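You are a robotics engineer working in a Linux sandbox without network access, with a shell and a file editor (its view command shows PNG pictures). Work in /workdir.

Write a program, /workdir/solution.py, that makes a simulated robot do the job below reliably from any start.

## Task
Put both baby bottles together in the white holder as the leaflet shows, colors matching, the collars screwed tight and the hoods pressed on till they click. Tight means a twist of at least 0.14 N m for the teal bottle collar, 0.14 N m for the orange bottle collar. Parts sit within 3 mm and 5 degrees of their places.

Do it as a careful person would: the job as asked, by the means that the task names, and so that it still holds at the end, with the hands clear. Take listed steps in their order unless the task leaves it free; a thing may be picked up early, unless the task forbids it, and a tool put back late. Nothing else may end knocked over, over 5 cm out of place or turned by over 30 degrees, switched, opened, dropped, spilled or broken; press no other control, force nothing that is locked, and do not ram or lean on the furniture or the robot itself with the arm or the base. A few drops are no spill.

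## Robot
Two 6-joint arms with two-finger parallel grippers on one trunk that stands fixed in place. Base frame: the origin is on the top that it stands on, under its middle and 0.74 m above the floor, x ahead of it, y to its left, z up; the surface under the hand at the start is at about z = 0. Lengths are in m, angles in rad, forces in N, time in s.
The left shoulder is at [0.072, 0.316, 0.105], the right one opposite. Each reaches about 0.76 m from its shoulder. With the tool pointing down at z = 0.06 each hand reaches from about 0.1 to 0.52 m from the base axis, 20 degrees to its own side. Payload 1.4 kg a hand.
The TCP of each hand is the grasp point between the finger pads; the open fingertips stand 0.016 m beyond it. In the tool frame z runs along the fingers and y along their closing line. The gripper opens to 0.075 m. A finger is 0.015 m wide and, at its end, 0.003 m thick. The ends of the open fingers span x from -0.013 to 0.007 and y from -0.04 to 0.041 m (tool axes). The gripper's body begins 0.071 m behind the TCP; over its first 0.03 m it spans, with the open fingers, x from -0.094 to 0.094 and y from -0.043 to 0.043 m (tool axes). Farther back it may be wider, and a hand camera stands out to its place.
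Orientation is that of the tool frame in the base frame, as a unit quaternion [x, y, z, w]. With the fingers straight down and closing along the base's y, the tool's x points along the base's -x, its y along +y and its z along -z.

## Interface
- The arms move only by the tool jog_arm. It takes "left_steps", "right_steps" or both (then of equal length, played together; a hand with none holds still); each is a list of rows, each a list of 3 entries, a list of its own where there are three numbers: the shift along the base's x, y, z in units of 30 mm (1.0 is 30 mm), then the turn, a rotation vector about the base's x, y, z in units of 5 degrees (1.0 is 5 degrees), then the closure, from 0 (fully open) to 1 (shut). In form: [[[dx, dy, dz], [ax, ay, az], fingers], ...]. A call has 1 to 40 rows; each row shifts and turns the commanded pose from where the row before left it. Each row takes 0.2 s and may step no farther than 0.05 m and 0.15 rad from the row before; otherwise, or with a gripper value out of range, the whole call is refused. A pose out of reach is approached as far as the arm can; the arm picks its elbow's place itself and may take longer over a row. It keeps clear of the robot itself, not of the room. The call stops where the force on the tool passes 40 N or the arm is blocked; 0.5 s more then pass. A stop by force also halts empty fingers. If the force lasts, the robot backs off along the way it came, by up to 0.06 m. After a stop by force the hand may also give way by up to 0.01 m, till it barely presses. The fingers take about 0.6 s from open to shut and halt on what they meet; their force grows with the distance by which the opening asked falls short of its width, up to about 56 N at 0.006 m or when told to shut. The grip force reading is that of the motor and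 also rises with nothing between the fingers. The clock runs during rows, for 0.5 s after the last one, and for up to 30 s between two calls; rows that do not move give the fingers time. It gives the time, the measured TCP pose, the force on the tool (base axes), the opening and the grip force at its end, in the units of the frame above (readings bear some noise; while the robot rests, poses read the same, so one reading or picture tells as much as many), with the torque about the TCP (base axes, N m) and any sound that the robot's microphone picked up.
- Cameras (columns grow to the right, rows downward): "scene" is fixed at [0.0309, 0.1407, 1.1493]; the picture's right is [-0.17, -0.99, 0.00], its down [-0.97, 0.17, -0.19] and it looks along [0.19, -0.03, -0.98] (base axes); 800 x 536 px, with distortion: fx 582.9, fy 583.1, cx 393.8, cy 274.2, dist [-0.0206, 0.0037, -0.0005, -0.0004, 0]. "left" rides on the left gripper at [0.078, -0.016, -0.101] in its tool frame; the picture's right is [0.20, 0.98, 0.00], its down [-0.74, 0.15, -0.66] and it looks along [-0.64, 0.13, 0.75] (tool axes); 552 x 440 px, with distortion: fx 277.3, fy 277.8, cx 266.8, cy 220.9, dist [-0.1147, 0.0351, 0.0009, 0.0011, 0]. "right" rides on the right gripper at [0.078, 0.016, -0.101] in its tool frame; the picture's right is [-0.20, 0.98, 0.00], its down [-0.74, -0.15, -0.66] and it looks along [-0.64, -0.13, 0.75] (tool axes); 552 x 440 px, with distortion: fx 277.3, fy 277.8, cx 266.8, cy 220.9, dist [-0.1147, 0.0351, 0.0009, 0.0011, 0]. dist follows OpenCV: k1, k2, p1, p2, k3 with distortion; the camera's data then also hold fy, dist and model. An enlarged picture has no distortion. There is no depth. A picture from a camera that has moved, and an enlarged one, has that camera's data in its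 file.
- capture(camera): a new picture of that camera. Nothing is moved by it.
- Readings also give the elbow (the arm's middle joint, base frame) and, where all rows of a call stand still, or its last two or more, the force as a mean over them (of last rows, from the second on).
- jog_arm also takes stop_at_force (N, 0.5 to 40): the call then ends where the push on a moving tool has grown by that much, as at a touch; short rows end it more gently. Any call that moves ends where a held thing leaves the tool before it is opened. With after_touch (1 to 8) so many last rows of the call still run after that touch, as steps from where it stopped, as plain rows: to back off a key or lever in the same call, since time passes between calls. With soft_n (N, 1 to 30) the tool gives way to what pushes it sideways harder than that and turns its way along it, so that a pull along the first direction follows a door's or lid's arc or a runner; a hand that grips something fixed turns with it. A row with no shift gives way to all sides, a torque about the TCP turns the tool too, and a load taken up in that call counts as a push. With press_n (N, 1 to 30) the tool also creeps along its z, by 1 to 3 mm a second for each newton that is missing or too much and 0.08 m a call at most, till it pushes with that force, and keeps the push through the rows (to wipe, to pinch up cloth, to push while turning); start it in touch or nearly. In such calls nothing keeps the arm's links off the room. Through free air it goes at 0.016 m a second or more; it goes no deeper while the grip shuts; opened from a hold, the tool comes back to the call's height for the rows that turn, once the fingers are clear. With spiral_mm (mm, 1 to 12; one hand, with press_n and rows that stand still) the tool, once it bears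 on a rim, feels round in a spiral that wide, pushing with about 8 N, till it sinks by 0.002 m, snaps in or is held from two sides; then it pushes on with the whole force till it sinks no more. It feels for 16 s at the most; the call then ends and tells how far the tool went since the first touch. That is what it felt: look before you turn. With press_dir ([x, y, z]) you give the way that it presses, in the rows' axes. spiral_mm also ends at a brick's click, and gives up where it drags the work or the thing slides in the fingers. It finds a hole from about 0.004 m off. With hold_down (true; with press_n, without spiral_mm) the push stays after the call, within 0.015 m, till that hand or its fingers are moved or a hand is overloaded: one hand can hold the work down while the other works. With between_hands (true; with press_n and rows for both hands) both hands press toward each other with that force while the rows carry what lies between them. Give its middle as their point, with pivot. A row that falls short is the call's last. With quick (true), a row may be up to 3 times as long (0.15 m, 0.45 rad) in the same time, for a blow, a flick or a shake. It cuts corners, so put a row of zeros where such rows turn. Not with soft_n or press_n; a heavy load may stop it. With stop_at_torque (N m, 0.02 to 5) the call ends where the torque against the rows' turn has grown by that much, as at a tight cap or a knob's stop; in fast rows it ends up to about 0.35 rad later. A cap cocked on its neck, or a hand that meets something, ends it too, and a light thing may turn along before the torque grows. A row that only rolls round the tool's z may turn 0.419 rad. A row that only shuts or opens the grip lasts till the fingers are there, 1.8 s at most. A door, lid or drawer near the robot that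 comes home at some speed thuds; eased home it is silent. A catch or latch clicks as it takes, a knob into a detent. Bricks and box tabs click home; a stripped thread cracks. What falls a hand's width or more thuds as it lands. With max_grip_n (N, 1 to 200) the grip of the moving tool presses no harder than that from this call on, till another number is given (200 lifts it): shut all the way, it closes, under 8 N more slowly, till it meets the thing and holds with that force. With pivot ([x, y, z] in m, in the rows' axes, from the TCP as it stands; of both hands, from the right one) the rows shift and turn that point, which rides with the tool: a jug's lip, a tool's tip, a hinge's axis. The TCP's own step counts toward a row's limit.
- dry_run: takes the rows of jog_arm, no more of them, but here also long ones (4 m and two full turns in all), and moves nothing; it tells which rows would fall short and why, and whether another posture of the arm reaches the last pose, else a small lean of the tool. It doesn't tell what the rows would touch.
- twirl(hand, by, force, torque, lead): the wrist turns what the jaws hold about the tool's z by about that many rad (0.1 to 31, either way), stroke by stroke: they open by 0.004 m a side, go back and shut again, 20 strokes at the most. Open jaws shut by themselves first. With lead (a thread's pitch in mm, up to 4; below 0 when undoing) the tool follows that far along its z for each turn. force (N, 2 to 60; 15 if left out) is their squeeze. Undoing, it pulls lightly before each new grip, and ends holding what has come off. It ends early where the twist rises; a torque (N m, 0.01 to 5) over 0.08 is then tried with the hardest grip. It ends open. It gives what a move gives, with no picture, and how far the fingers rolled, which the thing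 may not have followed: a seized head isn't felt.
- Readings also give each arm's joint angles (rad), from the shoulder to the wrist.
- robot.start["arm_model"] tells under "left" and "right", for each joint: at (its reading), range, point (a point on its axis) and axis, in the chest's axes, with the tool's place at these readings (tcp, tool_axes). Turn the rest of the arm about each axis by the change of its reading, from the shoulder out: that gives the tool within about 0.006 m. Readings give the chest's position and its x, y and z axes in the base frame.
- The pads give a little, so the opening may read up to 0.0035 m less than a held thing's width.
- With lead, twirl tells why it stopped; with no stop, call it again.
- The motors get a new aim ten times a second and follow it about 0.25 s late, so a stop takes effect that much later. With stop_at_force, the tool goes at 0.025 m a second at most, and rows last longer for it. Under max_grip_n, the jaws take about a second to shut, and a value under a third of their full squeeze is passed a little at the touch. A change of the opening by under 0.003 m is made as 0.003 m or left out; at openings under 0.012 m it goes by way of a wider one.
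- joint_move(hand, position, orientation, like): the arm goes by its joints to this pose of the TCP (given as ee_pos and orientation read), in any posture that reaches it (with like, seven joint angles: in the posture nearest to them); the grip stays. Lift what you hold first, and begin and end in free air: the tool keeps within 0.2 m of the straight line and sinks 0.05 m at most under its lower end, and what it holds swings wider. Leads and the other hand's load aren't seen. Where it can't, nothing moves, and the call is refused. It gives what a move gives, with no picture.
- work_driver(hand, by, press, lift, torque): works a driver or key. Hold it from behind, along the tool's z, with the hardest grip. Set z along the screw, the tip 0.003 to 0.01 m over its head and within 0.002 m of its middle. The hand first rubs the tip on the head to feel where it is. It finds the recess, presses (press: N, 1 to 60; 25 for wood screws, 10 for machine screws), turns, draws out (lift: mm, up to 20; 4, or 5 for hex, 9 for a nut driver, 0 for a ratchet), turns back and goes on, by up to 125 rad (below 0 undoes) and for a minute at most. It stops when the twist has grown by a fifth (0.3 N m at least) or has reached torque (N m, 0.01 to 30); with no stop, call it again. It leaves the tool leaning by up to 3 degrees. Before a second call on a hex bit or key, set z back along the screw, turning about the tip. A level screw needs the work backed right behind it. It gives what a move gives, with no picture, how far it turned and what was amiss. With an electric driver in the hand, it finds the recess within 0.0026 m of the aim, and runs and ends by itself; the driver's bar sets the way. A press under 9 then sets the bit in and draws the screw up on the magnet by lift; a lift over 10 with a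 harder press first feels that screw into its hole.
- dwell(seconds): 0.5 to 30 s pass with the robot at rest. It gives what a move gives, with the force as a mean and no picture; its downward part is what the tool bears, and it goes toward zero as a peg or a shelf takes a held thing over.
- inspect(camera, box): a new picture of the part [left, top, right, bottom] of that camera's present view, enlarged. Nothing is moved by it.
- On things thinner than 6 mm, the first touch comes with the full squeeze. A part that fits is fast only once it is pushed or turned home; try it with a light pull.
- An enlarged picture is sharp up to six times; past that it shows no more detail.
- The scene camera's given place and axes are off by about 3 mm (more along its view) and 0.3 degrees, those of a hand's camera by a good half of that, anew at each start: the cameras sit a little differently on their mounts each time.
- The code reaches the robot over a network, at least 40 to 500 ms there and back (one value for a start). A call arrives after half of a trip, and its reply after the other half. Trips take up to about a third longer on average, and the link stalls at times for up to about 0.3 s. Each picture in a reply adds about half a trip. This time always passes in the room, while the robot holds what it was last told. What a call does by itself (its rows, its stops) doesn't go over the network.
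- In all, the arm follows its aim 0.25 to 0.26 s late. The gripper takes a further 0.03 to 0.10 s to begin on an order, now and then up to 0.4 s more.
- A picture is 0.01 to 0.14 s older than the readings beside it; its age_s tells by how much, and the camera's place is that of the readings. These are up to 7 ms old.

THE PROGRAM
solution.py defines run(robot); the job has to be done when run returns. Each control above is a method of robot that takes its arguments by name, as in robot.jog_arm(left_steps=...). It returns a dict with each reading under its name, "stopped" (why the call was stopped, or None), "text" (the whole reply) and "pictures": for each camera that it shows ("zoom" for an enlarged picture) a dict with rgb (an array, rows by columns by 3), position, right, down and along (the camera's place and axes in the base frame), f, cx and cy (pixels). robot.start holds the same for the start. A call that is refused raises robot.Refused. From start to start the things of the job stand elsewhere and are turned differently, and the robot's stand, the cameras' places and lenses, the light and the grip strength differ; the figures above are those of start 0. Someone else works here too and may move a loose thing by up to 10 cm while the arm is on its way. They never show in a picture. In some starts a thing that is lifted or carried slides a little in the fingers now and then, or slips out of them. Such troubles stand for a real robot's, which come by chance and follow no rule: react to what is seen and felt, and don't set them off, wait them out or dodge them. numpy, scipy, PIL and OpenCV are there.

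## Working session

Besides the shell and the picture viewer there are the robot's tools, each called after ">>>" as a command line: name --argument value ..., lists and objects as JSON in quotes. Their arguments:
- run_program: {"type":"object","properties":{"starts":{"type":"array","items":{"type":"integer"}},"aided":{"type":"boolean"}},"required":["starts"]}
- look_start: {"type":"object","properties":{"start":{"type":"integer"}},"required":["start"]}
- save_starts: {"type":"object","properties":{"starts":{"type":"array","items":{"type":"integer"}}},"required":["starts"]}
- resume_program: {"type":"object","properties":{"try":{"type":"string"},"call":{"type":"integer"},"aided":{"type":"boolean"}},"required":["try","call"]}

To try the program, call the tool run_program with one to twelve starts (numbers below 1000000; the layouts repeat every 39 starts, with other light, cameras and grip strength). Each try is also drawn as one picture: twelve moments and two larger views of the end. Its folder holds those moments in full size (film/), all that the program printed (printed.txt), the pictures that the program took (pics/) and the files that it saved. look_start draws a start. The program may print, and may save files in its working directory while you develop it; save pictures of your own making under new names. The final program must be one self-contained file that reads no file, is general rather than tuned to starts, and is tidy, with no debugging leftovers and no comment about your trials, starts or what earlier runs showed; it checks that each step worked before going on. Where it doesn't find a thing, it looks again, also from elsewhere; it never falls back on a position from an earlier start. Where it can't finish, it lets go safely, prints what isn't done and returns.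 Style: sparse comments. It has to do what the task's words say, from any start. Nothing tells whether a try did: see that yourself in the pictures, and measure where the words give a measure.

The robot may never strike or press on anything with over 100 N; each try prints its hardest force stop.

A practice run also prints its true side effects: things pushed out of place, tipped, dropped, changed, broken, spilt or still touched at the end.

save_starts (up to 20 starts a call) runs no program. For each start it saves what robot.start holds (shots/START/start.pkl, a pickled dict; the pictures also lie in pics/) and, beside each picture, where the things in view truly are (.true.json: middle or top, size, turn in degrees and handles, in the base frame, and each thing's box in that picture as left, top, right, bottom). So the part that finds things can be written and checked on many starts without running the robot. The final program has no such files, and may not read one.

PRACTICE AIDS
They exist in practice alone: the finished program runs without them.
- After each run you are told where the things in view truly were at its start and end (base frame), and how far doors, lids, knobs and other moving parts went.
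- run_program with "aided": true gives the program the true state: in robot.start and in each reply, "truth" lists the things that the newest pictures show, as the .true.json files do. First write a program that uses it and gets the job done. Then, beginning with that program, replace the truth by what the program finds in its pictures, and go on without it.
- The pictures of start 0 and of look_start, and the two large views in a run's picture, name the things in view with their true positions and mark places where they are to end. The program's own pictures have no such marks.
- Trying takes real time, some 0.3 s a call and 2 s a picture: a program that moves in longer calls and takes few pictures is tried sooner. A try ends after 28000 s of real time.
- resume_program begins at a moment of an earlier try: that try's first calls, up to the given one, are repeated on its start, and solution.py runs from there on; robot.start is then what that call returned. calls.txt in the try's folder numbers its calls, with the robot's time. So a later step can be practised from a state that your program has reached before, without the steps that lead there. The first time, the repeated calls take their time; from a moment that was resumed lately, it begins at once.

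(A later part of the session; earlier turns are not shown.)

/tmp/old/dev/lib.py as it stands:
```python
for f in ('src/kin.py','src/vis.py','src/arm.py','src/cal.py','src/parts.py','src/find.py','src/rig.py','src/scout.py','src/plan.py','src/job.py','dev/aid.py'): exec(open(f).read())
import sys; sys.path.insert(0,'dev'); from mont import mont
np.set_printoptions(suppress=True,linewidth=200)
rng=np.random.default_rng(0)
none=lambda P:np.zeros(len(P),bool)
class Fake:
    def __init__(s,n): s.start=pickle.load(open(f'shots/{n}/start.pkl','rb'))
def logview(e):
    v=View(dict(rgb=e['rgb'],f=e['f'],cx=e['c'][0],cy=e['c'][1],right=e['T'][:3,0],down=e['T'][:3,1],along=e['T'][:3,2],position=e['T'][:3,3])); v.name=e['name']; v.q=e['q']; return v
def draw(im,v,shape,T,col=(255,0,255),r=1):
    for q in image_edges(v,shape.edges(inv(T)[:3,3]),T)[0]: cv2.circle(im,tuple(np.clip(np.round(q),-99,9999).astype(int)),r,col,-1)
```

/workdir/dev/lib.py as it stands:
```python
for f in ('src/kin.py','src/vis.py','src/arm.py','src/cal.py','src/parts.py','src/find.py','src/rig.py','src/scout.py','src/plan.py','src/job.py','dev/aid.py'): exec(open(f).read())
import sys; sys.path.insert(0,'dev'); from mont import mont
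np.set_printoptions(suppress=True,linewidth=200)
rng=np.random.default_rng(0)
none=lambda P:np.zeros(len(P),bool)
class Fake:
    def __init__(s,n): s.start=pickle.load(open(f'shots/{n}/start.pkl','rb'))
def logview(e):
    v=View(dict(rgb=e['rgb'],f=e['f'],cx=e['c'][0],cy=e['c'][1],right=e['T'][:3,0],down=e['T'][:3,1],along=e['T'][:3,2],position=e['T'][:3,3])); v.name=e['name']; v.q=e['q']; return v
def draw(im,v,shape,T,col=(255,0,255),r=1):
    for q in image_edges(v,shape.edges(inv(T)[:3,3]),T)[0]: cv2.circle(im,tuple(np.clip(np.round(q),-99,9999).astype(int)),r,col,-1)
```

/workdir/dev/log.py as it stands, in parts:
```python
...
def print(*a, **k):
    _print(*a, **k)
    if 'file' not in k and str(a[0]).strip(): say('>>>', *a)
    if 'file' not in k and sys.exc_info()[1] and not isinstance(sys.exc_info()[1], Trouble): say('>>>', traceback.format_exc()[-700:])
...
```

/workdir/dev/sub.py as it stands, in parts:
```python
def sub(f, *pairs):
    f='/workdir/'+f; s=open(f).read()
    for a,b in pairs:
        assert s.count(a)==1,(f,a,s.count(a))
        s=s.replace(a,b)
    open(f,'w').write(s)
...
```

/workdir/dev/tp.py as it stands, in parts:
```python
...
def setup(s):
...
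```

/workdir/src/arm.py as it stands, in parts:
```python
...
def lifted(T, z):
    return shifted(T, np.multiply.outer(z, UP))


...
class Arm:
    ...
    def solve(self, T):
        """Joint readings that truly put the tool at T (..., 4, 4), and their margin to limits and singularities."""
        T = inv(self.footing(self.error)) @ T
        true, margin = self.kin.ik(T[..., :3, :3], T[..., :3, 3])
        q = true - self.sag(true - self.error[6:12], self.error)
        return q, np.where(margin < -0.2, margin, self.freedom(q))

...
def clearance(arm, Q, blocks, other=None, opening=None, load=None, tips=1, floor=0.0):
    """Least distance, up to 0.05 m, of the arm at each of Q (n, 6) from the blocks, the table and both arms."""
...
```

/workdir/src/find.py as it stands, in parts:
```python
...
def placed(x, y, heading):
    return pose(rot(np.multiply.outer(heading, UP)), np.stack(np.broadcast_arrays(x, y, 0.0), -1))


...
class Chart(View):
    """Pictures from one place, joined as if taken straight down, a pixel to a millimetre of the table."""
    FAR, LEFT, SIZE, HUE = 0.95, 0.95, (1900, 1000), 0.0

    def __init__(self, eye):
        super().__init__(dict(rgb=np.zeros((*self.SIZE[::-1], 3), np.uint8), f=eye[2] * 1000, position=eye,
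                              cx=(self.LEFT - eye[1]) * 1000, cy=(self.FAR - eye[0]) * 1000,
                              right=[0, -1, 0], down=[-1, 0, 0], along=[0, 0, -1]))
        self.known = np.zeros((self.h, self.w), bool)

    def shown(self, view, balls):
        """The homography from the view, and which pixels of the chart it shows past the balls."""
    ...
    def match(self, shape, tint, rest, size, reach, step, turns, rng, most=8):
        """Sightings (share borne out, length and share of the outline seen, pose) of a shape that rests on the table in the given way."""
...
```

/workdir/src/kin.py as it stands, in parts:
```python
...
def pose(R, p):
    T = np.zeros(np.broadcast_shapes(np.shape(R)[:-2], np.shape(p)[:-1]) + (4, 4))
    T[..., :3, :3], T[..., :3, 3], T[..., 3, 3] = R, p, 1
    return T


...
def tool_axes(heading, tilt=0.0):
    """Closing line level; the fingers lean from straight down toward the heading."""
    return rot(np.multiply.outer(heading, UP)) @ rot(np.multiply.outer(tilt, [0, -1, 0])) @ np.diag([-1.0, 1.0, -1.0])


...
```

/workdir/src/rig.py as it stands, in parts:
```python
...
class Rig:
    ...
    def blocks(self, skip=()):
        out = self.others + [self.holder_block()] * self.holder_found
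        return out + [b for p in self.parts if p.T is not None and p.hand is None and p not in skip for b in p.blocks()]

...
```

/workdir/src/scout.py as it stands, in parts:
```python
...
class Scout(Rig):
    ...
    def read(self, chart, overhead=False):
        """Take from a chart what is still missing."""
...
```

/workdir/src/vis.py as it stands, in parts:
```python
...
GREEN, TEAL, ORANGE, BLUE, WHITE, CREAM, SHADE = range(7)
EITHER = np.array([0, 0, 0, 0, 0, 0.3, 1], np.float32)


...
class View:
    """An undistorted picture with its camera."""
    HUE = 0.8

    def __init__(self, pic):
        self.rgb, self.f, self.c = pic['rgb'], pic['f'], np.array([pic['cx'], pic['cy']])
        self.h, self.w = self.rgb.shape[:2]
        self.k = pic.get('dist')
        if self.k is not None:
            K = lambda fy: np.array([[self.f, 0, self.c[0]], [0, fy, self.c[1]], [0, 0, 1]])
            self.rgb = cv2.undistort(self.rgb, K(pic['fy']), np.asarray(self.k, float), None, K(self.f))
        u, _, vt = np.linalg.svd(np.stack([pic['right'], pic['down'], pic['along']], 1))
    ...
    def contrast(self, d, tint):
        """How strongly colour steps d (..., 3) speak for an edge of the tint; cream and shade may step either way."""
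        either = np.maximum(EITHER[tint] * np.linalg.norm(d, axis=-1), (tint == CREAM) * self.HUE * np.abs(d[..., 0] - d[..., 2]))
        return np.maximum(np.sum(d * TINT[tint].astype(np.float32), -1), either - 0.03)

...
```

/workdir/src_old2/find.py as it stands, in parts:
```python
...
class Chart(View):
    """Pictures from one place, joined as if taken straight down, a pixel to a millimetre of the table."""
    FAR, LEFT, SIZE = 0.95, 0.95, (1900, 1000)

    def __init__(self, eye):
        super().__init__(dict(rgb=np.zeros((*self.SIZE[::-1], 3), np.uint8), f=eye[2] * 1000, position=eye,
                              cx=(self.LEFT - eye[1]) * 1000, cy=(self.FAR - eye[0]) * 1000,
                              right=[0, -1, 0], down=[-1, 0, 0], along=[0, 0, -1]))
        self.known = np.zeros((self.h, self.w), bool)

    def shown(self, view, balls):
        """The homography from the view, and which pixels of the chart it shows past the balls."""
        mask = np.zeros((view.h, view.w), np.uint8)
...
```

```bash
cd /workdir && cat dev/tp.py dev/tq.py tpall simall dev/sim.py dev/sub.py dev/ld.py sm tr res
```

```text
exec(open('dev/lib.py').read())
import json
TN = {'tall bottle': 'tall baby bottle', 'short bottle': 'short baby bottle', 'tall vent': 'long vent tube', 'short vent': 'short vent tube', 'teat': 'wide teat'}
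tname=lambda n: TN.get(n) or n.replace(' ',' bottle ')
class Top:
    def bare(s,P): return (P[...,0]>0)&(P[...,0]<.62)&(abs(P[...,1])<.75)
def setup(s):
    f=f'/tmp/lay{s}.pkl'
    if not os.path.exists(f):
        exec(open('dev/td.py').read().split("if __name__")[0].split('\n',1)[1],globals())
        job,c=chart(s); job.read_furniture(c); th=truth_of(s)
        try:
            for cam in('left','right'): th+=[o for o in json.load(open(f'shots/{s}/pics/000_{cam}.true.json'))['things'] if not any(o['centre']==p['centre'] for p in th)]
        except Exception as e: print(e)
        pickle.dump((th,job.places,job.pegs),open(f,'wb'))
    th,places,pegs=pickle.load(open(f,'rb')); th=list(th)
    job=Job(Fake(s)); job.table=Top(); job.places,job.pegs=places,pegs
    for a in job.arms.values(): job.now[a.side+'_ee_pos']=a.kin.fk(HOME)[:3,3]; job.now[a.side+'_orientation']=Rot.from_matrix(a.kin.fk(HOME)[:3,:3]).as_quat()
    job.move_holder(truthT(next(o for o in th if o['name']=='bottle holder')))
    for p in job.parts:
        o=next((o for o in th if o['name']==tname(p.name)),None)
        if o: th.remove(o); p.rest(truthT(o))
    job.clutter=[Block(pose(rot([0,0,np.radians(o['yaw'])]),o['centre']),np.array(o['size'])/2) for o in th if not any(k in o['name'] for k in('holder','stand','leaflet'))]
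    job.furnish(); return job
def chain(job,p,seat):
    txt=p.kind[0]
    for _ in range(4):
        pl=job.plan(p,seat)
        if not pl.arm: return txt+'NONE'
        txt+='%s%d%s%s'%(pl.arm.side[0].upper(),round(np.degrees(pl.lean)),"'%d"%p.holds.index(pl.hold)*(pl.hold is not p.holds[0]),'' if pl.score>.8 else '(%.2f)'%pl.score)
        if pl.relay is None: return txt
        p.rest(pl.relay); txt+='>'
    return txt+'LOOP'
import os
if __name__=='__main__':
 for s in map(int,sys.argv[1:]):
  job=setup(s); t0=time.time(); out=[]
  for step in range(5):
    for st in job.stacks:
        p=st.parts[step]; seat=job.seat(p,st)
        txt=chain(job,p,seat) if p.T is not None else p.kind[0]+'?'
        p.rest(seat.T); st.members[p]=st.height(p); st.steady()
        try:
            if step==3: a,l,h=job.sweep(st,p,st.above(st.height(p)-.009)); txt+='~%d'%(5*len(h)-5)
            if step==4: job.stiffest(st,p)
        except Trouble: txt+='NOROOM'
        out.append(txt)
  print(s,' '.join(o if any(k in o for k in('(','>','N','?')) else '.'+o[o.find('~'):]*('~' in o) for o in out),'%.0fs'%(time.time()-t0),flush=True)
exec(open('dev/tp.py').read().split('\nif __name__')[0])
s,name=int(sys.argv[1]),sys.argv[2]
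job=setup(s)
order=['bottle','vent','teat','collar','hood']
p=[p for p in job.parts if p.name==name][int(sys.argv[3]) if len(sys.argv)>3 else 0]
for step in range(order.index(p.kind)):
    for st in job.stacks:
        q=st.parts[step]; q.rest(job.seat(q,st).T); st.members[q]=st.height(q); st.steady()
print(p.name,carry(p.T,[[0,0,0],[0,0,p.shape.height]]).round(3).tolist(), 'holder',job.cal.holder()[:2,3].round(3))
for b in job.blocks([p])+FIXTURES:
    d=b.distance(carry(p.T,p.outline())).min()
    if d<.09: print('  near',b.T[:3,3].round(3),b.half.round(3),'%.0f'%(1000*d))
for hold in p.holds:
    take = lambda arm, lean: job.ways_to_take(arm, p, lean)[0].max()
    print(hold,[(g.arm.side[0],round(np.degrees(g.lean)),round(float(g.score),2)) for g in job.grips(p,hold,take,np.arange(-140,141,10))[:4]])
#!/bin/sh
export OMP_NUM_THREADS=1; cd /workdir; (python dev/tp.py $(seq 0 2 38) > /tmp/a.txt 2>&1 & python dev/tp.py $(seq 1 2 38) > /tmp/b.txt 2>&1; wait); sort -n /tmp/a.txt /tmp/b.txt | sed 's/ \. / /g; s/ \. / /g; s/ \. / /g; s/ \.~1[0-9][0-9]//g; s/ \.~[89][05]//g' | grep -E "$1"
#!/bin/sh
export OMP_NUM_THREADS=1; cd /workdir; (python dev/sim.py $(seq 0 2 38) > /tmp/a.txt 2>&1 & python dev/sim.py $(seq 1 2 38) > /tmp/b.txt 2>&1; wait); sort -n /tmp/a.txt /tmp/b.txt | grep -v 'cpu [0-9]*s Both' | cut -c1-600; cat /tmp/a.txt /tmp/b.txt | grep -c Both
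"""Kinematic smoke test with perfect sight: python dev/sim.py layouts..."""
exec(open('dev/tp.py').read().split('\nif __name__')[0])
import traceback
class Bot:
    def __init__(s,job): s.job=job; s.T={k:job.reading(a) for k,a in job.arms.items()}; s.open={k:.075 for k in s.T}; s.t=0; s.calls=0; s.grip=None
    def reply(s,**k):
        s.calls+=1; out=dict(stopped=None,t=s.t,**k)
        for a,T in s.T.items():
            tq=0.05+0.4*any(st.turned>12.5 and list(st.members)[-1].kind=='collar' and list(st.members)[-1] not in st.fast for st in s.job.stacks)
            out.update({a+'_ee_pos':T[:3,3].copy(),a+'_orientation':Rot.from_matrix(T[:3,:3]).as_quat(),a+'_opening':s.open[a],a+'_force':np.zeros(3),a+'_torque':np.array([0,0,tq])})
        return out
    def dwell(s,seconds): s.t+=seconds; return s.reply()
    def jog_arm(s,**k):
        for a in s.T:
            rows=k.get(a+'_steps',[]); assert len(rows)<=40
            for d,r,c in rows:
                d,r=np.array(d)*.03,np.radians(np.array(r)*5); assert np.linalg.norm(d)<=.05 and np.linalg.norm(r)<=.15 and 0<=c<=1
                s.T[a]=pose(rot(r)@s.T[a][:3,:3],s.T[a][:3,3]+d); s.t+=.2
                if c<1: s.open[a]=.075*(1-c)
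                elif not s.job.held(s.job.arms[a]):
                    p=min([p for p in s.job.parts if p.T is not None and p.hand is None],key=lambda p:np.linalg.norm(carry(p.T,p.level*UP)-s.job.tool(s.job.arms[a])[:3,3])-p.width)
                    s.open[a]=p.width-.002
        s.t+=.5
        return s.reply(heard='snap')
class V: name='x'
def picture(self,camera,box=None): self.robot.calls+=1; return V()
Rig.picture=picture; Rig.see=lambda *a:True; Rig.see_holder=lambda *a:True; Scout.check_table=lambda s:True
Scout.overview=lambda s:None
def pr(*a):
    e=sys.exc_info()[1]; LOG.append(' '.join(map(str,a))+('' if e is None else ' @'+'<'.join(f.name for f in traceback.extract_tb(e.__traceback__)[:0:-1]) if isinstance(e,Trouble) else traceback.format_exc()[-600:]))
if __name__=='__main__':
  for n in map(int,sys.argv[1:]):
    job=setup(n); t0=time.time(); job.robot=Bot(job); job.calibrated=job.risen=True; job.PATIENCE=3; LOG=[]
    for p in job.missing(): p.rest(job.free_spots(p,p.attitudes()[0][:3,:3])[0])
    _p=print; print=pr; job.work(); print=_p
    print(n,job.robot.calls,'calls %.0fs cpu %.0fs'%(job.robot.t,time.time()-t0),' | '.join(LOG),flush=True)
def sub(f, *pairs):
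    f='/workdir/'+f; s=open(f).read()
    for a,b in pairs:
        assert s.count(a)==1,(f,a,s.count(a))
        s=s.replace(a,b)
    open(f,'w').write(s)
def cut(f, start, end, new):
    f='/workdir/'+f; s=open(f).read(); assert s.count(start)==1,(start,s.count(start)); a=s.index(start); b=s.index(end,a+1) if end else len(s)
    open(f,'w').write(s[:a]+new+s[b:])
exec(open('dev/lib.py').read())
import io,zlib
def load(run,call):
    class L(pickle.Unpickler):
        def persistent_load(s,i): return None if i in('robot','none') else globals()[i]
    job=L(io.BytesIO(zlib.decompress(open(f'runs/{run}/v/state{call}.bin','rb').read()))).load()
    ref=Job(Fake(0))
    for a,b in [(job,ref)]+list(zip(job.parts,ref.parts))+list(zip(job.stacks,ref.stacks)):
        for k,v in b.__dict__.items():
            if k not in a.__dict__ or k=='holds': a.__dict__[k]=v
    return job
#!/bin/sh
for r in /workdir/runs/$1_*; do echo "== ${r##*start}: $(grep -E '>>>| end ' $r/trace.txt | cut -c1-${2:-110} | sed 's/  */ /g; s/>>> //; s/Trouble: //' | tr '\n' ';')"; done
#!/bin/sh
# tr RUNFOLDER [grep pattern]
grep -E "${2:-.}" /workdir/runs/$1/trace.txt | sed 's/True/Y/; s/False/N/' | cut -c1-${3:-200}
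#!/bin/sh
# res RUNFOLDER CALL [extra files]: build a solution that goes on from that state
cd /workdir; d=$1; c=$2; shift; shift
python -c "import base64;print('\nSTATE = (%r, $c)' % base64.b64encode(open('runs/$d/v/state$c.bin','rb').read()))" > dev/_state.py
./mk "$@" dev/log.py dev/_state.py
```

```bash
cd /workdir && ./sm 030 2>&1 | cut -c1-220 | head -80; ./tr 030_start89 'plan|take|see|>>>|->' 200 | sed -n '60,130p'
```

```text
== 78:  590 928 Both bottles are together.; 590 928 end 303 MB;
== 79:  216 335 the teat is not where it was; 287 429 the teat slipped out; 335 533 no way to grip the teat; 341 539 no way to get the teat to its place; 379 602 the teat is not where it was; 823 1369 Both bottles are to
== 81:  659 1081 Both bottles are together.; 659 1081 end 311 MB;
== 84:  243 439 no way to get the short vent to its place; 422 792 the teat is not where it was; 806 1356 Both bottles are together.; 806 1356 end 309 MB;
== 85:  185 313 the short vent does not show in the fingers; 221 372 the short vent does not show in the fingers; 259 435 the short vent does not show in the fingers; 297 496 the short vent does not show in the fingers; 
== 87:  221 335 the teat is not where it was; 584 900 Both bottles are together.; 584 900 end 308 MB;
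== 88:  332 569 a part has been moved; 371 630 a part has been moved; 408 693 a part has been moved; 444 748 a part has been moved; 482 814 a part has been moved; 520 872 a part has been moved; 556 929 a part has been mo
== 89:  359 593 no way to grip the orange collar; 365 603 no way to get the orange collar to its place; 384 627 no way to get the orange collar to its place; 496 905 no way to grip the orange collar; 502 914 no way to ge
== 91:  589 1007 Both bottles are together.; 589 1007 end 309 MB;
 283  486 plan teat _
 283  486  -> 1.31 R 0.70 None w0.033
 283  486 take R teat 0.70
 288  498  see teat v78 r Y  q0.69/1.00 q0.69/1.00 (427,-55,18) t0 err(-8,-0,-1) T0
 300  513  see teat v80 r Y  q0.67/0.88 q0.72/0.88 (427,-55,68) t0 err(-7,0,-2) T0 in(0.0,-0.4,8.9) -40
 304  521  see teat v81 r Y  q0.73/0.87 q0.77/0.84 (219,173,146) t1 err(-7,-0,-2) T0 in(-0.5,-0.6,9.1) -39
 304  521  see orange-stack v81 r Y  q0.77/0.76 q0.77/0.76 (219,170,49) t0 err(-8,-2,-2) T0
 308  524  see teat v82 r Y  q0.82/0.87 q0.83/0.86 (219,170,128) t0 err(-6,-0,-2) T1 in(-0.8,-0.6,9.7) -39
 308  524  see orange-stack v82 r Y  q0.74/0.65 q0.73/0.65 (220,170,50) t0 err(-7,-2,-1) T0
 314  530  see teat v83 r Y  q0.77/0.84 q0.79/0.84 (221,170,130) t2 err(-5,-0,-3) T0 in(-1.3,-0.7,10.1) -37
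 314  530  see orange-stack v83 r Y  q0.75/0.67 q0.75/0.67 (220,170,50) t0 err(-7,-2,-1) T0
 323  540  see orange-stack v84 r Y  q0.56/0.41 q0.58/0.39 (218,171,51) t0 err(-9,-1,-0) T0
 323  540  see teat v84 r Y  q0.71/0.98 q0.72/1.00 (219,171,117) t0 err(-8,-1,-1) T0
 323  540  -> Y
 323  540 plan teat _
 323  540  -> 1.33 L 0.70 None w0.033
 323  540 take L teat 0.70
 328  552  see teat v85 l Y  q0.64/1.00 q0.71/1.00 (288,383,18) t0 err(-9,-2,-1) T0
 340  567  see teat v87 l Y  q0.72/0.88 q0.73/0.88 (288,384,71) t1 err(-7,1,-1) T0 in(0.1,0.2,8.0) -40
 343  573  see teat v88 l Y  q0.81/0.86 q0.81/0.89 (235,65,193) t1 err(-3,0,-0) T1 in(-0.2,0.2,8.2) -39
 343  573  see teal-stack v88 l Y  q0.80/0.68 q0.80/0.68 (232,69,76) t0 err(-6,-0,-0) T0
 347  576  see teat v89 l Y  q0.80/0.88 q0.79/0.87 (232,69,181) t0 err(-3,0,-1) T1 in(-0.4,0.2,8.6) -39
 347  576  see teal-stack v89 l Y  q0.73/0.64 q0.74/0.65 (232,69,76) t0 err(-6,0,0) T0
 354  584  see teal-stack v90 l Y  q0.74/0.27 q0.77/0.28 (231,68,77) t0 err(-7,-1,1) T0
 354  584  see teat v90 l Y  q0.73/1.00 q0.73/1.00 (230,69,168) t0 err(-7,-0,0) T0
 354  584  -> Y
 354  584 plan orange collar _
 354  584  -> 1.31 L 0.70 None w0.056
 354  584 take L orange collar 0.70
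 359  593  see orange collar v91 l Y  q0.85/1.00 q0.85/1.00 (311,-154,3) t1 err(-5,-0,-7) T0
 359  593 >>> Trouble: no way to grip the orange collar
 365  603 plan orange collar _
 365  603  -> 0 None 0.00 None wNone
 365  603 plan teal collar _
 365  603  -> 0 None 0.00 None wNone
 365  603 >>> Trouble: no way to get the orange collar to its place
 384  627 plan orange collar _
 384  627  -> 0 None 0.00 None wNone
 384  627 plan teal collar _
 384  627  -> 0 None 0.00 None wNone
 384  627 >>> Trouble: no way to get the orange collar to its place
 491  895 plan orange collar _
 491  895  -> 1.31 L 0.70 None w0.056
 491  895 take L orange collar 0.70
 496  905  see orange collar v138 l Y  q0.86/1.00 q0.87/1.00 (310,-155,3) t1 err(-6,-1,-7) T0
 496  905 >>> Trouble: no way to grip the orange collar
 502  914 plan orange collar _
 502  914  -> 0 None 0.00 None wNone
 502  914 plan teal collar _
 502  914  -> 0 None 0.00 None wNone
 502  914 >>> Trouble: no way to get the orange collar to its place
 521  939 plan orange collar _
 521  939  -> 1.07 R 1.22 None w0.056
 521  939 take R orange collar 1.22
 526  946  see orange collar v151 r N  q0.23/1.00 q0.34/1.00 (305,-149,27) t90 err(-11,5,17) T0
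 526  946 >>> Trouble: the orange collar is not where it was
 617 1165 plan orange collar _
 617 1165  -> 1.08 R 1.22 None w0.056
 617 1165 take R orange collar 1.22
 621 1176  see orange collar v182 r N  q0.23/1.00 q0.32/1.00 (307,-171,27) t90 err(-9,-17,17) T0
 621 1176 >>> Trouble: the orange collar is not where it was
 665 1258 plan orange collar _
 665 1258  -> 0.89 L 1.22 None w0.056
 665 1258 plan teal collar _
 665 1258  -> 0 None 0.00 None wNone
 665 1258 take L orange collar 1.22
 670 1271  see orange collar v202 l N  q0.19/0.96 q0.36/0.96 (302,-153,27) t90 err(-14,1,17) T0
 670 1271 >>> Trouble: the orange collar is not where it was
 673 1279 >>> Not done: the orange collar is not on the orange side; the orange hood is not on the orange side; the teal collar is not on the teal side; the teal hood is not on the teal side
```

```bash
cd /workdir && export OMP_NUM_THREADS=1; time ./tpall '\(|>|N|\?'; for a in "11 teal collar" "18 teal collar" "18 orange collar" "28 teal collar" "28 orange collar" "31 teal collar" "31 orange collar"; do set -- $a; python dev/tq.py $1 "$2 $3"; done
```

```text
0 vL110(0.71)>L60 4s
1 vL80'1(0.51)>L40 tL50(0.72) 5s
2 vR50(0.76) tR50(0.72) 3s
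3 vL90'6(0.27)>R50 vL120(0.69)>L60 tL40(0.71)>R30 9s
4 vR120(0.72)>L50 4s
5 vL-70(0.69)>L50 vL100(0.65)>L70 5s
6 vR-40'2(0.38)>R40 tL30(0.71)>R30 9s
7 vL110(0.71)>R60 vL-70(0.52)>R90 hL20(0.78) 4s
8 vR100(0.72)>R50 cR-10(0.71)>R30~165 6s
10 vL70(0.78) vL-50(0.68)>R60 4s
11 bL80(0.67)>L20 vL-60(0.69)>L60 vL90(0.61) cR-30(0.39)>L40~160 8s
12 vL110(0.71)>L50 4s
14 bR80(0.71)>L20 vL90(0.62) 5s
16 vL100'2(0.49)>L60 .~75 5s
17 vL-60(0.71)>L50 vL-70(0.72)>L50 5s
18 cR-30(0.13)>R30~165 5s
19 vL-40'2(0.12)>L70 tL40(0.68) 7s
20 tR10(0.74) 3s
21 vL120(0.69)>R60 tL20(0.72)>R30 7s
22 vL60(0.70) 3s
23 vL120(0.69)>L60 4s
24 vL-100(0.56)>L50 4s
25 vL80(0.56) 4s
27 vL80(0.69)>R60 4s
28 vL-80'1(0.28)>R80 7s
29 vL-50'2(0.51)>L40 vL-100(0.71)>L50 6s
30 bL60(0.73)>R20 vR120(0.69)>R50 6s
31 tL90(0.42) 6s
32 vL90'1(0.51)>L50 .~50 5s
33 vL100'1(0.51)>L60 5s
34 vL-40(0.67)>R70 vL110(0.66)>R80 5s
35 vL80(0.68) 3s
36 tR30(0.72) 4s
37 vL120(0.71)>R40 4s
38 vL-60(0.69)>L50 vL-90(0.71)>L50 6s
teal collar [[0.154, -0.323, 0.0], [0.154, -0.323, 0.02]] holder [0.234 0.12 ]
  near [ 0.06 -0.3   0.  ] [0.052 0.052 0.15 ] 17
  near [ 0.06 -0.3   0.  ] [0.038 0.102 0.022] 29
(0.012, 0.008, 0.056) [('r', -30, 0.58), ('r', -20, 0.18)]
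teal collar [[0.138, -0.16, 0.0], [0.138, -0.16, 0.02]] holder [ 0.32  -0.094]
  near [ 0.06 -0.3   0.  ] [0.052 0.052 0.15 ] 81
  near [ 0.06 -0.3   0.  ] [0.038 0.102 0.022] 28
(0.012, 0.008, 0.056) [('l', 20, 1.09), ('l', 30, 1.09), ('l', 40, 1.09), ('r', 0, 1.09)]
orange collar [[0.153, -0.355, 0.0], [0.153, -0.355, 0.02]] holder [ 0.32  -0.094]
  near [ 0.26  -0.43   0.016] [0.028 0.028 0.016] 75
  near [ 0.26 -0.43  0.04] [0.022 0.022 0.008] 84
  near [ 0.06 -0.3   0.  ] [0.052 0.052 0.15 ] 29
  near [ 0.06 -0.3   0.  ] [0.038 0.102 0.022] 28
(0.012, 0.008, 0.056) [('r', -30, 0.19)]
teal collar [[0.239, -0.202, 0.0], [0.239, -0.202, 0.02]] holder [0.29  0.075]
  near [ 0.249 -0.328  0.01 ] [0.028 0.028 0.01 ] 71
(0.012, 0.008, 0.056) [('r', 10, 1.1), ('l', 30, 1.09), ('l', 40, 1.09), ('r', 20, 1.09)]
orange collar [[0.249, -0.328, 0.0], [0.249, -0.328, 0.02]] holder [0.29  0.075]
  near [ 0.239 -0.202  0.01 ] [0.028 0.028 0.01 ] 71
(0.012, 0.008, 0.056) [('r', 10, 1.09), ('r', 0, 1.09), ('r', 20, 1.08), ('r', -20, 1.08)]
teal collar [[0.321, -0.447, 0.0], [0.321, -0.447, 0.02]] holder [ 0.356 -0.147]
  near [ 0.309 -0.335  0.016] [0.028 0.028 0.016] 57
  near [ 0.309 -0.335  0.04 ] [0.022 0.022 0.008] 66
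(0.012, 0.008, 0.056) [('r', 10, 1.1), ('r', 20, 1.09), ('r', 30, 1.09), ('r', 40, 1.09)]
orange collar [[0.204, -0.358, 0.0], [0.204, -0.358, 0.02]] holder [ 0.356 -0.147]
  near [ 0.309 -0.335  0.016] [0.028 0.028 0.016] 52
  near [ 0.309 -0.335  0.04 ] [0.022 0.022 0.008] 61
  near [ 0.06 -0.3   0.  ] [0.052 0.052 0.15 ] 76
  near [ 0.06 -0.3   0.  ] [0.038 0.102 0.022] 79
(0.012, 0.008, 0.056) [('r', 0, 1.08), ('r', 10, 1.08), ('r', -10, 1.08), ('r', 20, 1.07)]
real	1m39.228s
user	3m4.326s
sys	0m0.912s
```

```bash
cd /workdir && export OMP_NUM_THREADS=1; cat > /tmp/q.py <<'EOF'
exec(open('dev/tp.py').read().split('\nif __name__')[0])
for s,name in ((11,'teal collar'),(18,'orange collar')):
    job=setup(s); p=[p for p in job.parts if p.name==name][0]; arm=job.arms['right']
    for label,off,span in (('across',0,0.075),('across68',0,0.068),('wall',0.0225,0.03)):
        rows=[]
        for lean in np.arange(-80,81,5):
            H=np.radians(np.arange(0,360,5))
            for sgn in ((1,-1) if off else (1,)):
                R=tool_axes(0.0,np.radians(lean))
                tools=p.T@placed(0,0,H)@pose(R,[0,sgn*off,0.012]-0.008*R[:,2])
                Q,free=arm.solve(np.stack([lifted(tools,z) for z in np.linspace(0,0.04,4)],1)); fr=free.min(1)
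                ok=fr>-0.15
                if ok.any():
                    cl=clearance(arm,Q[ok].reshape(-1,6),job.blocks([p]),None,span,None,3).reshape(-1,4).min(1)
                    for h,f,c,q in zip(H[ok],fr[ok],cl,Q[ok][:,0]): rows.append((min(c/0.012,f/0.12),lean,int(np.degrees(h)),sgn,round(f,3),round(1000*c,1),q.round(2).tolist()))
        rows.sort(reverse=True); print(s,label)
        for r in rows[:5]: print('  ',r[1:])
EOF
python /tmp/q.py
```

```text
11 across
   (np.int64(-35), 320, 1, np.float64(0.166), np.float64(9.5), [-0.51, 0.24, 2.31, 1.2, 1.47, 0.16])
   (np.int64(-30), 315, 1, np.float64(0.2), np.float64(9.1), [-0.55, 0.13, 2.36, 1.15, 1.46, 0.21])
   (np.int64(-35), 315, 1, np.float64(0.171), np.float64(9.0), [-0.56, 0.23, 2.32, 1.19, 1.45, 0.19])
   (np.int64(-30), 310, 1, np.float64(0.204), np.float64(7.1), [-0.6, 0.12, 2.37, 1.15, 1.44, 0.24])
   (np.int64(-35), 310, 1, np.float64(0.176), np.float64(7.0), [-0.61, 0.22, 2.33, 1.18, 1.43, 0.22])
11 across68
   (np.int64(-35), 315, 1, np.float64(0.171), np.float64(11.1), [-0.56, 0.23, 2.32, 1.19, 1.45, 0.19])
   (np.int64(-35), 320, 1, np.float64(0.166), np.float64(9.5), [-0.51, 0.24, 2.31, 1.2, 1.47, 0.16])
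   (np.int64(-30), 315, 1, np.float64(0.2), np.float64(9.1), [-0.55, 0.13, 2.36, 1.15, 1.46, 0.21])
   (np.int64(-30), 310, 1, np.float64(0.204), np.float64(8.3), [-0.6, 0.12, 2.37, 1.15, 1.44, 0.24])
   (np.int64(-35), 310, 1, np.float64(0.176), np.float64(8.2), [-0.61, 0.22, 2.33, 1.18, 1.43, 0.22])
11 wall
   (np.int64(-5), 300, 1, np.float64(0.34), np.float64(19.2), [-0.41, -0.35, 2.55, 1.01, 1.52, 0.63])
   (np.int64(-5), 295, 1, np.float64(0.339), np.float64(19.2), [-0.45, -0.36, 2.55, 1.01, 1.52, 0.69])
   (np.int64(-5), 290, 1, np.float64(0.338), np.float64(19.2), [-0.48, -0.37, 2.56, 1.01, 1.52, 0.74])
   (np.int64(-5), 285, 1, np.float64(0.336), np.float64(19.0), [-0.51, -0.38, 2.57, 1.01, 1.51, 0.79])
   (np.int64(-10), 300, 1, np.float64(0.322), np.float64(18.6), [-0.46, -0.26, 2.51, 1.02, 1.48, 0.58])
18 across
   (np.int64(-35), 29, 1, np.float64(0.21), np.float64(4.4), [0.06, 0.17, 2.38, 1.14, 1.83, -0.39])
   (np.int64(-35), 35, 1, np.float64(0.219), np.float64(3.6), [0.11, 0.15, 2.4, 1.13, 1.85, -0.42])
   (np.int64(-35), 25, 1, np.float64(0.201), np.float64(2.6), [0.01, 0.19, 2.36, 1.15, 1.81, -0.35])
   (np.int64(-35), 40, 1, np.float64(0.227), np.float64(2.3), [0.16, 0.13, 2.43, 1.12, 1.87, -0.45])
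   (np.int64(-30), 40, 1, np.float64(0.247), np.float64(1.9), [0.13, 0.03, 2.46, 1.09, 1.84, -0.5])
18 across68
   (np.int64(-35), 35, 1, np.float64(0.219), np.float64(6.0), [0.11, 0.15, 2.4, 1.13, 1.85, -0.42])
   (np.int64(-35), 40, 1, np.float64(0.227), np.float64(5.5), [0.16, 0.13, 2.43, 1.12, 1.87, -0.45])
   (np.int64(-35), 45, 1, np.float64(0.236), np.float64(4.8), [0.21, 0.11, 2.46, 1.11, 1.89, -0.49])
   (np.int64(-35), 29, 1, np.float64(0.21), np.float64(4.4), [0.06, 0.17, 2.38, 1.14, 1.83, -0.39])
   (np.int64(-30), 45, 1, np.float64(0.253), np.float64(3.1), [0.18, 0.01, 2.49, 1.09, 1.86, -0.54])
18 wall
   (np.int64(0), 280, 1, np.float64(0.377), np.float64(19.9), [-0.65, -0.39, 2.55, 0.97, 1.58, 0.74])
   (np.int64(0), 275, 1, np.float64(0.374), np.float64(19.9), [-0.68, -0.4, 2.55, 0.97, 1.58, 0.8])
   (np.int64(0), 270, 1, np.float64(0.371), np.float64(19.9), [-0.71, -0.4, 2.56, 0.98, 1.58, 0.87])
   (np.int64(0), 265, 1, np.float64(0.367), np.float64(19.9), [-0.73, -0.41, 2.56, 0.98, 1.58, 0.93])
   (np.int64(0), 35, -1, np.float64(0.366), np.float64(19.9), [-0.33, -0.41, 2.56, 0.98, 1.57, -0.94])
```

```bash
cd /workdir && cat dev/rp.py dev/qs.py dev/lib.py; ./tr 030_start85 'plan|take|see|>>>|->' 200 | sed -n '24,60p'; du -sh runs; df -h /workdir | tail -1
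```

```text
# replay logged fits with the present code
exec(open('/workdir/dev/ds.py').read())
FRESH={p.name:p for s in [Stack('orange',ORANGE,'short',Holder.HOLE,90),Stack('teal',TEAL,'tall',-Holder.HOLE,140)] for p in s.parts}
def scene(e,last):
    job=state(e['run'],e['call']); v=calview(job,e['run'],e['n'],e['cam']); arm=job.arms[e['cam']]
    for p in job.parts: p.__dict__.update({k:getattr(FRESH[p.name],k) for k in ("shape","holds","give","vague")}); p.use(p.holds[0])
    for a in job.arms.values():
        T=a.kin.fk(v.q if a is arm else HOME); job.now[a.side+'_orientation']=Rot.from_matrix(T[:3,:3]).as_quat(); job.now[a.side+'_ee_pos']=T[:3,3]; a.opening=.075
    part=None
    if last:
        c=[p for p in job.parts if p.name==last['name'] and not p.seated and p.T is not None]
        if c:
            part=min(c,key=lambda p:np.linalg.norm(p.T[:3,3]-last['mid']))
            if last['grip'] is not None:
                z=np.array([np.sin(last['ang']),0,-np.cos(last['ang'])]); part.T=pose(np.stack([np.cross([0,1,0],z),[0,1,0],z],1),last['grip']-part.level*z); part.hand=arm
                arm.opening={'teat':.029,'hood':.051}.get(part.kind,part.width-.001)
            else: part.T=standing(last['mid']-part.shape.height/2*UP)
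    return job,v,arm,part
if __name__=='__main__':
    pat=sys.argv[1]; R=[]; es=list(sees(r'\S+(?: \S+)?',sys.argv[2:]))
    # stacks share a view with the part
    for f in sorted(sum((glob.glob('runs/%s*/trace.txt'%p) for p in sys.argv[2:]),[])):
        run=f.split('/')[1]
        for kind in (r'\S+-stack',r'teat|\w+ \w+'):
            first=None
            for e in sees(kind,[run]):
                if not re.search(pat,e['name']) or e['err'] is None or np.linalg.norm(e['err'])>0.012 or e['cam']=='scene': continue
                if 'stack' in e['name']:
                    last=next((x for x in sees(r'teat|\w+ \w+',[run]) if x['n']==e['n']),None)
                    job,v,arm,part=scene(e,last); body=next(s for s in job.stacks if s.colour in e['name'])
                    if not body.members: continue
                    body.steady(); wide=loose(body.T,5,1,0,1); mid=lambda:carry(next(iter(body.members)).T,[0,0,body.level/2])
                else:
                    if e['grip'] is None and e['T']>3: continue
                    job,v,arm,body=scene(e,e)
                    if body is None: continue
                    body.cov=body.spread(1.2,.5,1.2,.7,1.5) if body.hand else loose(body.T,3,1,4,.5); wide=body.spread(4,1,4,2,8) if body.hand else loose(body.T,7,4,8,7); mid=lambda:carry(job.where(body),[0,0,body.shape.height/2])
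                qs=[]; old=job.fit
                def fit(*a): f=old(*a); qs.append(f.quality); return f
                job.fit=fit; r=job.see(v,body,wide); err=1000*(mid()-(e['mid']-e['err']))
                R.append((max(qs),e['q'])); print(run[-2:],e['n'],e['name'],r,'q %.2f was %.2f'%(max(qs),e['q']),np.round(err),'was',e['err']*1000,np.round(1000*carry(body.T,body.level*UP),1) if body.hand else '')
    print(np.round(np.percentile(R,[0,5,25,50,75],axis=0).T,2))
import re,sys,glob,collections,numpy as np
D=collections.defaultdict(list)
for f in sum((glob.glob('runs/%s*/trace.txt'%p) for p in sys.argv[1:]),[]):
    for l in open(f):
        m=re.search(r'see (.*?) v(\d+) (\w) (\w+) +((?:q[\d./]+ ?)+)',l)
        if m:
            q=max(float(x[1:5]) for x in m[5].split())
            name=m[1] if 'stack' not in m[1] else 'stack'
            name=re.sub('tall |short ','',name)
            D[name,'hand' if ' in(' in l else 'free'].append(q)
for k in sorted(D): print(k,len(D[k]),np.round(np.percentile(D[k],[0,5,25,50,75]),2))
for f in ('src/kin.py','src/vis.py','src/arm.py','src/cal.py','src/parts.py','src/find.py','src/rig.py','src/scout.py','src/plan.py','src/job.py','dev/aid.py'): exec(open(f).read())
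import sys; sys.path.insert(0,'dev'); from mont import mont
np.set_printoptions(suppress=True,linewidth=200)
rng=np.random.default_rng(0)
none=lambda P:np.zeros(len(P),bool)
class Fake:
    def __init__(s,n): s.start=pickle.load(open(f'shots/{n}/start.pkl','rb'))
def logview(e):
    v=View(dict(rgb=e['rgb'],f=e['f'],cx=e['c'][0],cy=e['c'][1],right=e['T'][:3,0],down=e['T'][:3,1],along=e['T'][:3,2],position=e['T'][:3,3])); v.name=e['name']; v.q=e['q']; return v
def draw(im,v,shape,T,col=(255,0,255),r=1):
    for q in image_edges(v,shape.edges(inv(T)[:3,3]),T)[0]: cv2.circle(im,tuple(np.clip(np.round(q),-99,9999).astype(int)),r,col,-1)
 131  227 plan tall vent _
 131  227  -> 0.55 L -1.22 (367,-45,5) w0.042
 131  227 take L short vent 1.75
 135  235  see short vent v42 l Y  q0.92/0.80 (109,661,9) t79 err(-0,-4,-4) T79
 147  249  see short vent v44 l Y  q0.80/0.84 q0.81/0.81 (109,660,57) t78 err(-1,-4,-7) T79 in(0.6,1.4,5.5) -99
 151  262  see short vent v45 l Y  q0.95/0.79 (256,-91,45) t78 err(1,-4,-8) T78 in(0.6,1.6,5.6) -99
 157  269 plan short vent _
 157  269  -> 1.29 R 1.05 None w0.042
 157  269 take R short vent 1.05
 162  280  see short vent v46 r Y  q0.93/1.00 (262,-83,14) t78 err(-1,-3,1) T79
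 165  285  see short vent v47 r Y  q0.94/1.00 (262,-83,14) t78 err(-1,-3,1) T79
 175  297  see short vent v49 r Y  q0.85/0.84 q0.90/0.83 (262,-84,64) t79 err(-1,-3,0) T78 in(-0.8,-0.1,4.6) -61
 179  308  see short vent v50 r N  q0.58/0.83 q0.61/0.83 (190,251,158) t0 err(-0,-5,-2) T1 in(-0.8,-0.1,4.6) -61
 179  308  see short vent v50 r Y  q0.58/0.83 q0.61/0.85 (190,252,158) t1 err(-0,-4,-2) T1 in(-1.2,-0.3,5.2) -62
 179  308  see orange-stack v50 r None  q0.47/0.11 q0.47/0.11 (188,253,51) t0 err(-1,-2,0) T0
 185  313  see short vent v53 r N  q0.29/0.49 q0.39/0.49 (191,253,95) t0 err(2,-4,-3) T1 in(-1.2,-0.3,5.2) -62
 185  313  see short vent v53 r N  q0.30/0.48 q0.40/0.49 (191,253,95) t0 err(2,-4,-3) T1 in(-1.2,-0.3,5.2) -62
 185  313 >>> Trouble: the short vent does not show in the fingers
 199  338 plan short vent _
 199  338  -> 1.28 R 1.05 None w0.042
 199  338 take R short vent 1.05
 203  346  see short vent v56 r Y  q0.93/1.00 (258,5,14) t78 err(-2,-4,1) T79
 212  357  see short vent v58 r Y  q0.84/0.83 q0.86/0.83 (259,6,62) t80 err(-1,-3,0) T78 in(-0.8,-0.2,4.6) -61
 215  367  see short vent v59 r N  q0.56/0.83 q0.59/0.84 (188,251,159) t0 err(-1,-4,-2) T1 in(-0.8,-0.2,4.6) -61
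 215  367  see short vent v59 r Y  q0.56/0.83 q0.59/0.87 (188,251,159) t0 err(-1,-4,-2) T1 in(-1.2,-0.3,5.1) -61
 215  367  see orange-stack v59 r None  q0.55/0.11 q0.43/0.11 (188,253,51) t0 err(-1,-2,0) T0
 221  372  see short vent v62 r N  q0.29/0.48 q0.40/0.49 (189,254,95) t0 err(-0,-4,-2) T1 in(-1.2,-0.3,5.1) -61
 221  372  see short vent v62 r N  q0.29/0.48 q0.43/0.49 (189,254,95) t0 err(-0,-4,-2) T1 in(-1.2,-0.3,5.1) -61
 221  372 >>> Trouble: the short vent does not show in the fingers
 235  396 plan short vent _
 235  396  -> 1.29 R 1.05 None w0.042
 235  396 take R short vent 1.05
 239  404  see short vent v65 r Y  q0.92/1.00 (111,-55,13) t78 err(-1,-4,0) T79
 249  416  see short vent v67 r Y  q0.90/0.84 q0.87/0.83 (112,-54,63) t80 err(-2,-3,-0) T79 in(-1.2,-0.2,3.5) -61
 253  429  see short vent v68 r N  q0.55/0.83 q0.58/0.82 (187,252,160) t0 err(1,-4,-2) T1 in(-1.2,-0.2,3.5) -61
 253  429  see short vent v68 r Y  q0.55/0.83 q0.60/0.82 (187,252,160) t1 err(1,-4,-2) T1 in(-1.5,-0.4,4.2) -62
 253  429  see orange-stack v68 r None  q0.32/0.14 q0.35/0.11 (188,253,51) t0 err(-1,-2,0) T0
3.1G	runs
/dev/vda        252G  4.8G   77G   6% /
```

```bash
cd /workdir && export OMP_NUM_THREADS=1; ./vw 030_start85 3 420 50 53 62 >/dev/null; python dev/rp.py 'vent' 030_start85 | tail -22
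```

```text
85 50 short vent True q 0.58 was 0.61 [-1. -4. -1.] was [-0. -5. -2.] [-1.2 -0.3  5.1]
85 53 short vent False q 0.39 was 0.39 [ 2. -4. -2.] was [ 2. -4. -3.] [-1.2 -0.3  5.2]
85 58 short vent True q 0.88 was 0.86 [-1. -4. -0.] was [-1. -3.  0.] [-1.3 -0.3  5.2]
85 59 short vent True q 0.60 was 0.59 [-1. -3. -2.] was [-1. -4. -2.] [-1.2 -0.3  5.6]
85 62 short vent False q 0.38 was 0.40 [-0. -3. -2.] was [-0. -4. -2.] [-1.2 -0.3  5.1]
85 67 short vent True q 0.88 was 0.90 [-2. -3. -0.] was [-2. -3. -0.] [-1.5 -0.3  4.1]
85 68 short vent True q 0.56 was 0.58 [ 1. -3. -1.] was [ 1. -4. -2.] [-1.5 -0.3  3.9]
85 71 short vent False q 0.35 was 0.34 [ 2. -4. -1.] was [ 2. -4. -2.] [-1.5 -0.4  4.2]
85 76 short vent True q 0.87 was 0.86 [-1. -3. -0.] was [-1. -3. -0.] [-0.8 -0.4  4.5]
85 77 short vent True q 0.58 was 0.59 [ 1. -3. -1.] was [ 2. -4. -2.] [-0.7 -0.4  4.5]
85 80 short vent False q 0.34 was 0.33 [ 1. -3. -1.] was [ 1. -3. -2.] [-0.7 -0.5  4.4]
85 85 short vent True q 0.91 was 0.91 [-1. -4. -1.] was [-0. -3. -1.] [-0.9 -0.3  4.7]
85 86 short vent True q 0.68 was 0.67 [-0. -2. -1.] was [-0. -3. -1.] [-1.  -0.5  5.5]
85 89 short vent True q 0.57 was 0.58 [ 1. -2. -1.] was [ 2. -3. -2.] [-1.1 -0.6  5.5]
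85 93 tall vent True q 0.89 was 0.92 [-1. -2. -2.] was [-2. -2. -2.] [-0.2  2.2  6.9]
85 94 tall vent True q 0.88 was 0.90 [ 0. -3. -5.] was [ 1. -3. -5.] [-0.3  2.1  6.4]
85 97 tall vent True q 0.95 was 0.96 [-1. -2. -4.] was [-0. -3. -3.] [-1.1 -0.3  3.7]
85 98 tall vent True q 0.66 was 0.70 [-2. -0.  0.] was [-1. -1. -1.] [-1.5 -0.5  3.6]
85 101 tall vent True q 0.67 was 0.73 [-2.  1.  0.] was [-2.  0. -1.] [-1.3 -0.5  4.5]
85 102 tall vent False q 0.28 was 0.31 [ 4. 10.  0.] was [ 4. 10. -0.] 
[[0.28 0.34 0.57 0.67 0.88]
 [0.31 0.33 0.58 0.7  0.9 ]]
```

View /tmp/m.png

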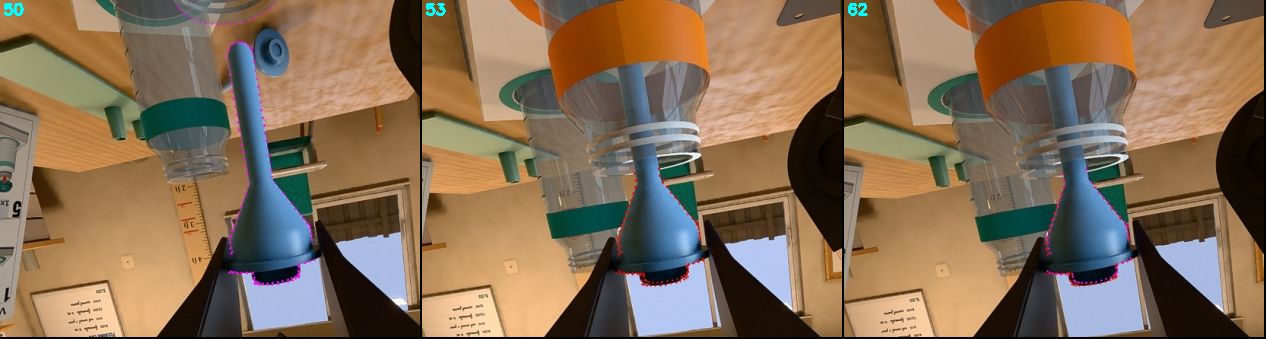

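```bash
cd /workdir && export OMP_NUM_THREADS=1; (python dev/rp.py 'vent|collar|hood|stack' 030_start85 030_start88 > /tmp/old_a.txt 2>&1 & python dev/rp.py 'vent|collar|hood|stack' 030_start79 030_start91 > /tmp/old_b.txt 2>&1; wait)
cat > /tmp/e.py <<'EOF'
exec(open('dev/sub.py').read())
sub('src/vis.py',("EITHER = np.array([0, 0, 0, 0, 0, 0.3, 1], np.float32)\n",""),
("    HUE = 0.8\n","    EITHER, HUE = np.float32([0, 0.13, 0.13, 0.13, 0, 0.3, 1]), 0.8\n"),
('''speak for an edge of the tint; cream and shade may step either way."""''','''speak for an edge of the tint; any sharp step counts a little."""'''),
("np.maximum(EITHER[tint]","np.maximum(self.EITHER[tint]"))
sub('src/find.py',("    FAR, LEFT, SIZE, HUE = 0.95, 0.95, (1900, 1000), 0.0\n","    FAR, LEFT, SIZE = 0.95, 0.95, (1900, 1000)\n    EITHER, HUE = np.float32([0, 0, 0, 0, 0, 0.3, 1]), 0.0\n"))
EOF
python /tmp/e.py; (python dev/rp.py 'vent|collar|hood|stack' 030_start85 030_start88 > /tmp/new_a.txt 2>&1 & python dev/rp.py 'vent|collar|hood|stack' 030_start79 030_start91 > /tmp/new_b.txt 2>&1; wait); tail -n 2 /tmp/old_?.txt /tmp/new_?.txt
python - <<'EOF'
import re,numpy as np
def rd(p):
    D={}
    for f in 'ab':
        for l in open(f'/tmp/{p}_{f}.txt'):
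            m=re.match(r'(\d+ \d+ .*?) (True|False|None) q ([\d.]+) was \S+ \[(.*?)\]',l)
            if m: D[m[1]]=(m[2],float(m[3]),np.array(m[4].split(),float))
    return D
a,b=rd('old'),rd('new')
for k in a:
    if a[k][0]!=b[k][0] or np.abs(a[k][2]-b[k][2]).max()>1.5: print(k,a[k],b[k])
print(len(a))
EOF
```

```text
==> /tmp/old_a.txt <==
[[0.   0.31 0.65 0.78 0.87]
 [0.   0.32 0.65 0.78 0.86]]

==> /tmp/old_b.txt <==
[[0.   0.55 0.72 0.83 0.89]
 [0.   0.54 0.72 0.84 0.89]]

==> /tmp/new_a.txt <==
[[0.   0.4  0.73 0.82 0.89]
 [0.   0.32 0.65 0.78 0.86]]

==> /tmp/new_b.txt <==
[[0.   0.55 0.72 0.84 0.91]
 [0.   0.54 0.72 0.84 0.89]]
85 53 short vent ('False', 0.39, array([ 2., -4., -2.])) ('True', 0.86, array([ 1., -3., -2.]))
85 62 short vent ('False', 0.38, array([-0., -3., -2.])) ('True', 0.81, array([-0., -3., -1.]))
85 71 short vent ('False', 0.35, array([ 2., -4., -1.])) ('True', 0.81, array([ 2., -3., -1.]))
85 80 short vent ('False', 0.34, array([ 1., -3., -1.])) ('True', 0.79, array([ 1., -3., -1.]))
85 101 tall vent ('True', 0.67, array([-2.,  1.,  0.])) ('True', 0.97, array([-2., -1.,  0.]))
85 102 tall vent ('False', 0.28, array([ 4., 10.,  0.])) ('True', 0.51, array([1., 7., 2.]))
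79 53 tall vent ('True', 0.81, array([ 4., -8.,  2.])) ('True', 0.8, array([ 4., -5.,  2.]))
91 75 tall vent ('True', 0.84, array([4., 2., 1.])) ('True', 0.97, array([-1.,  2., -1.]))
198
```

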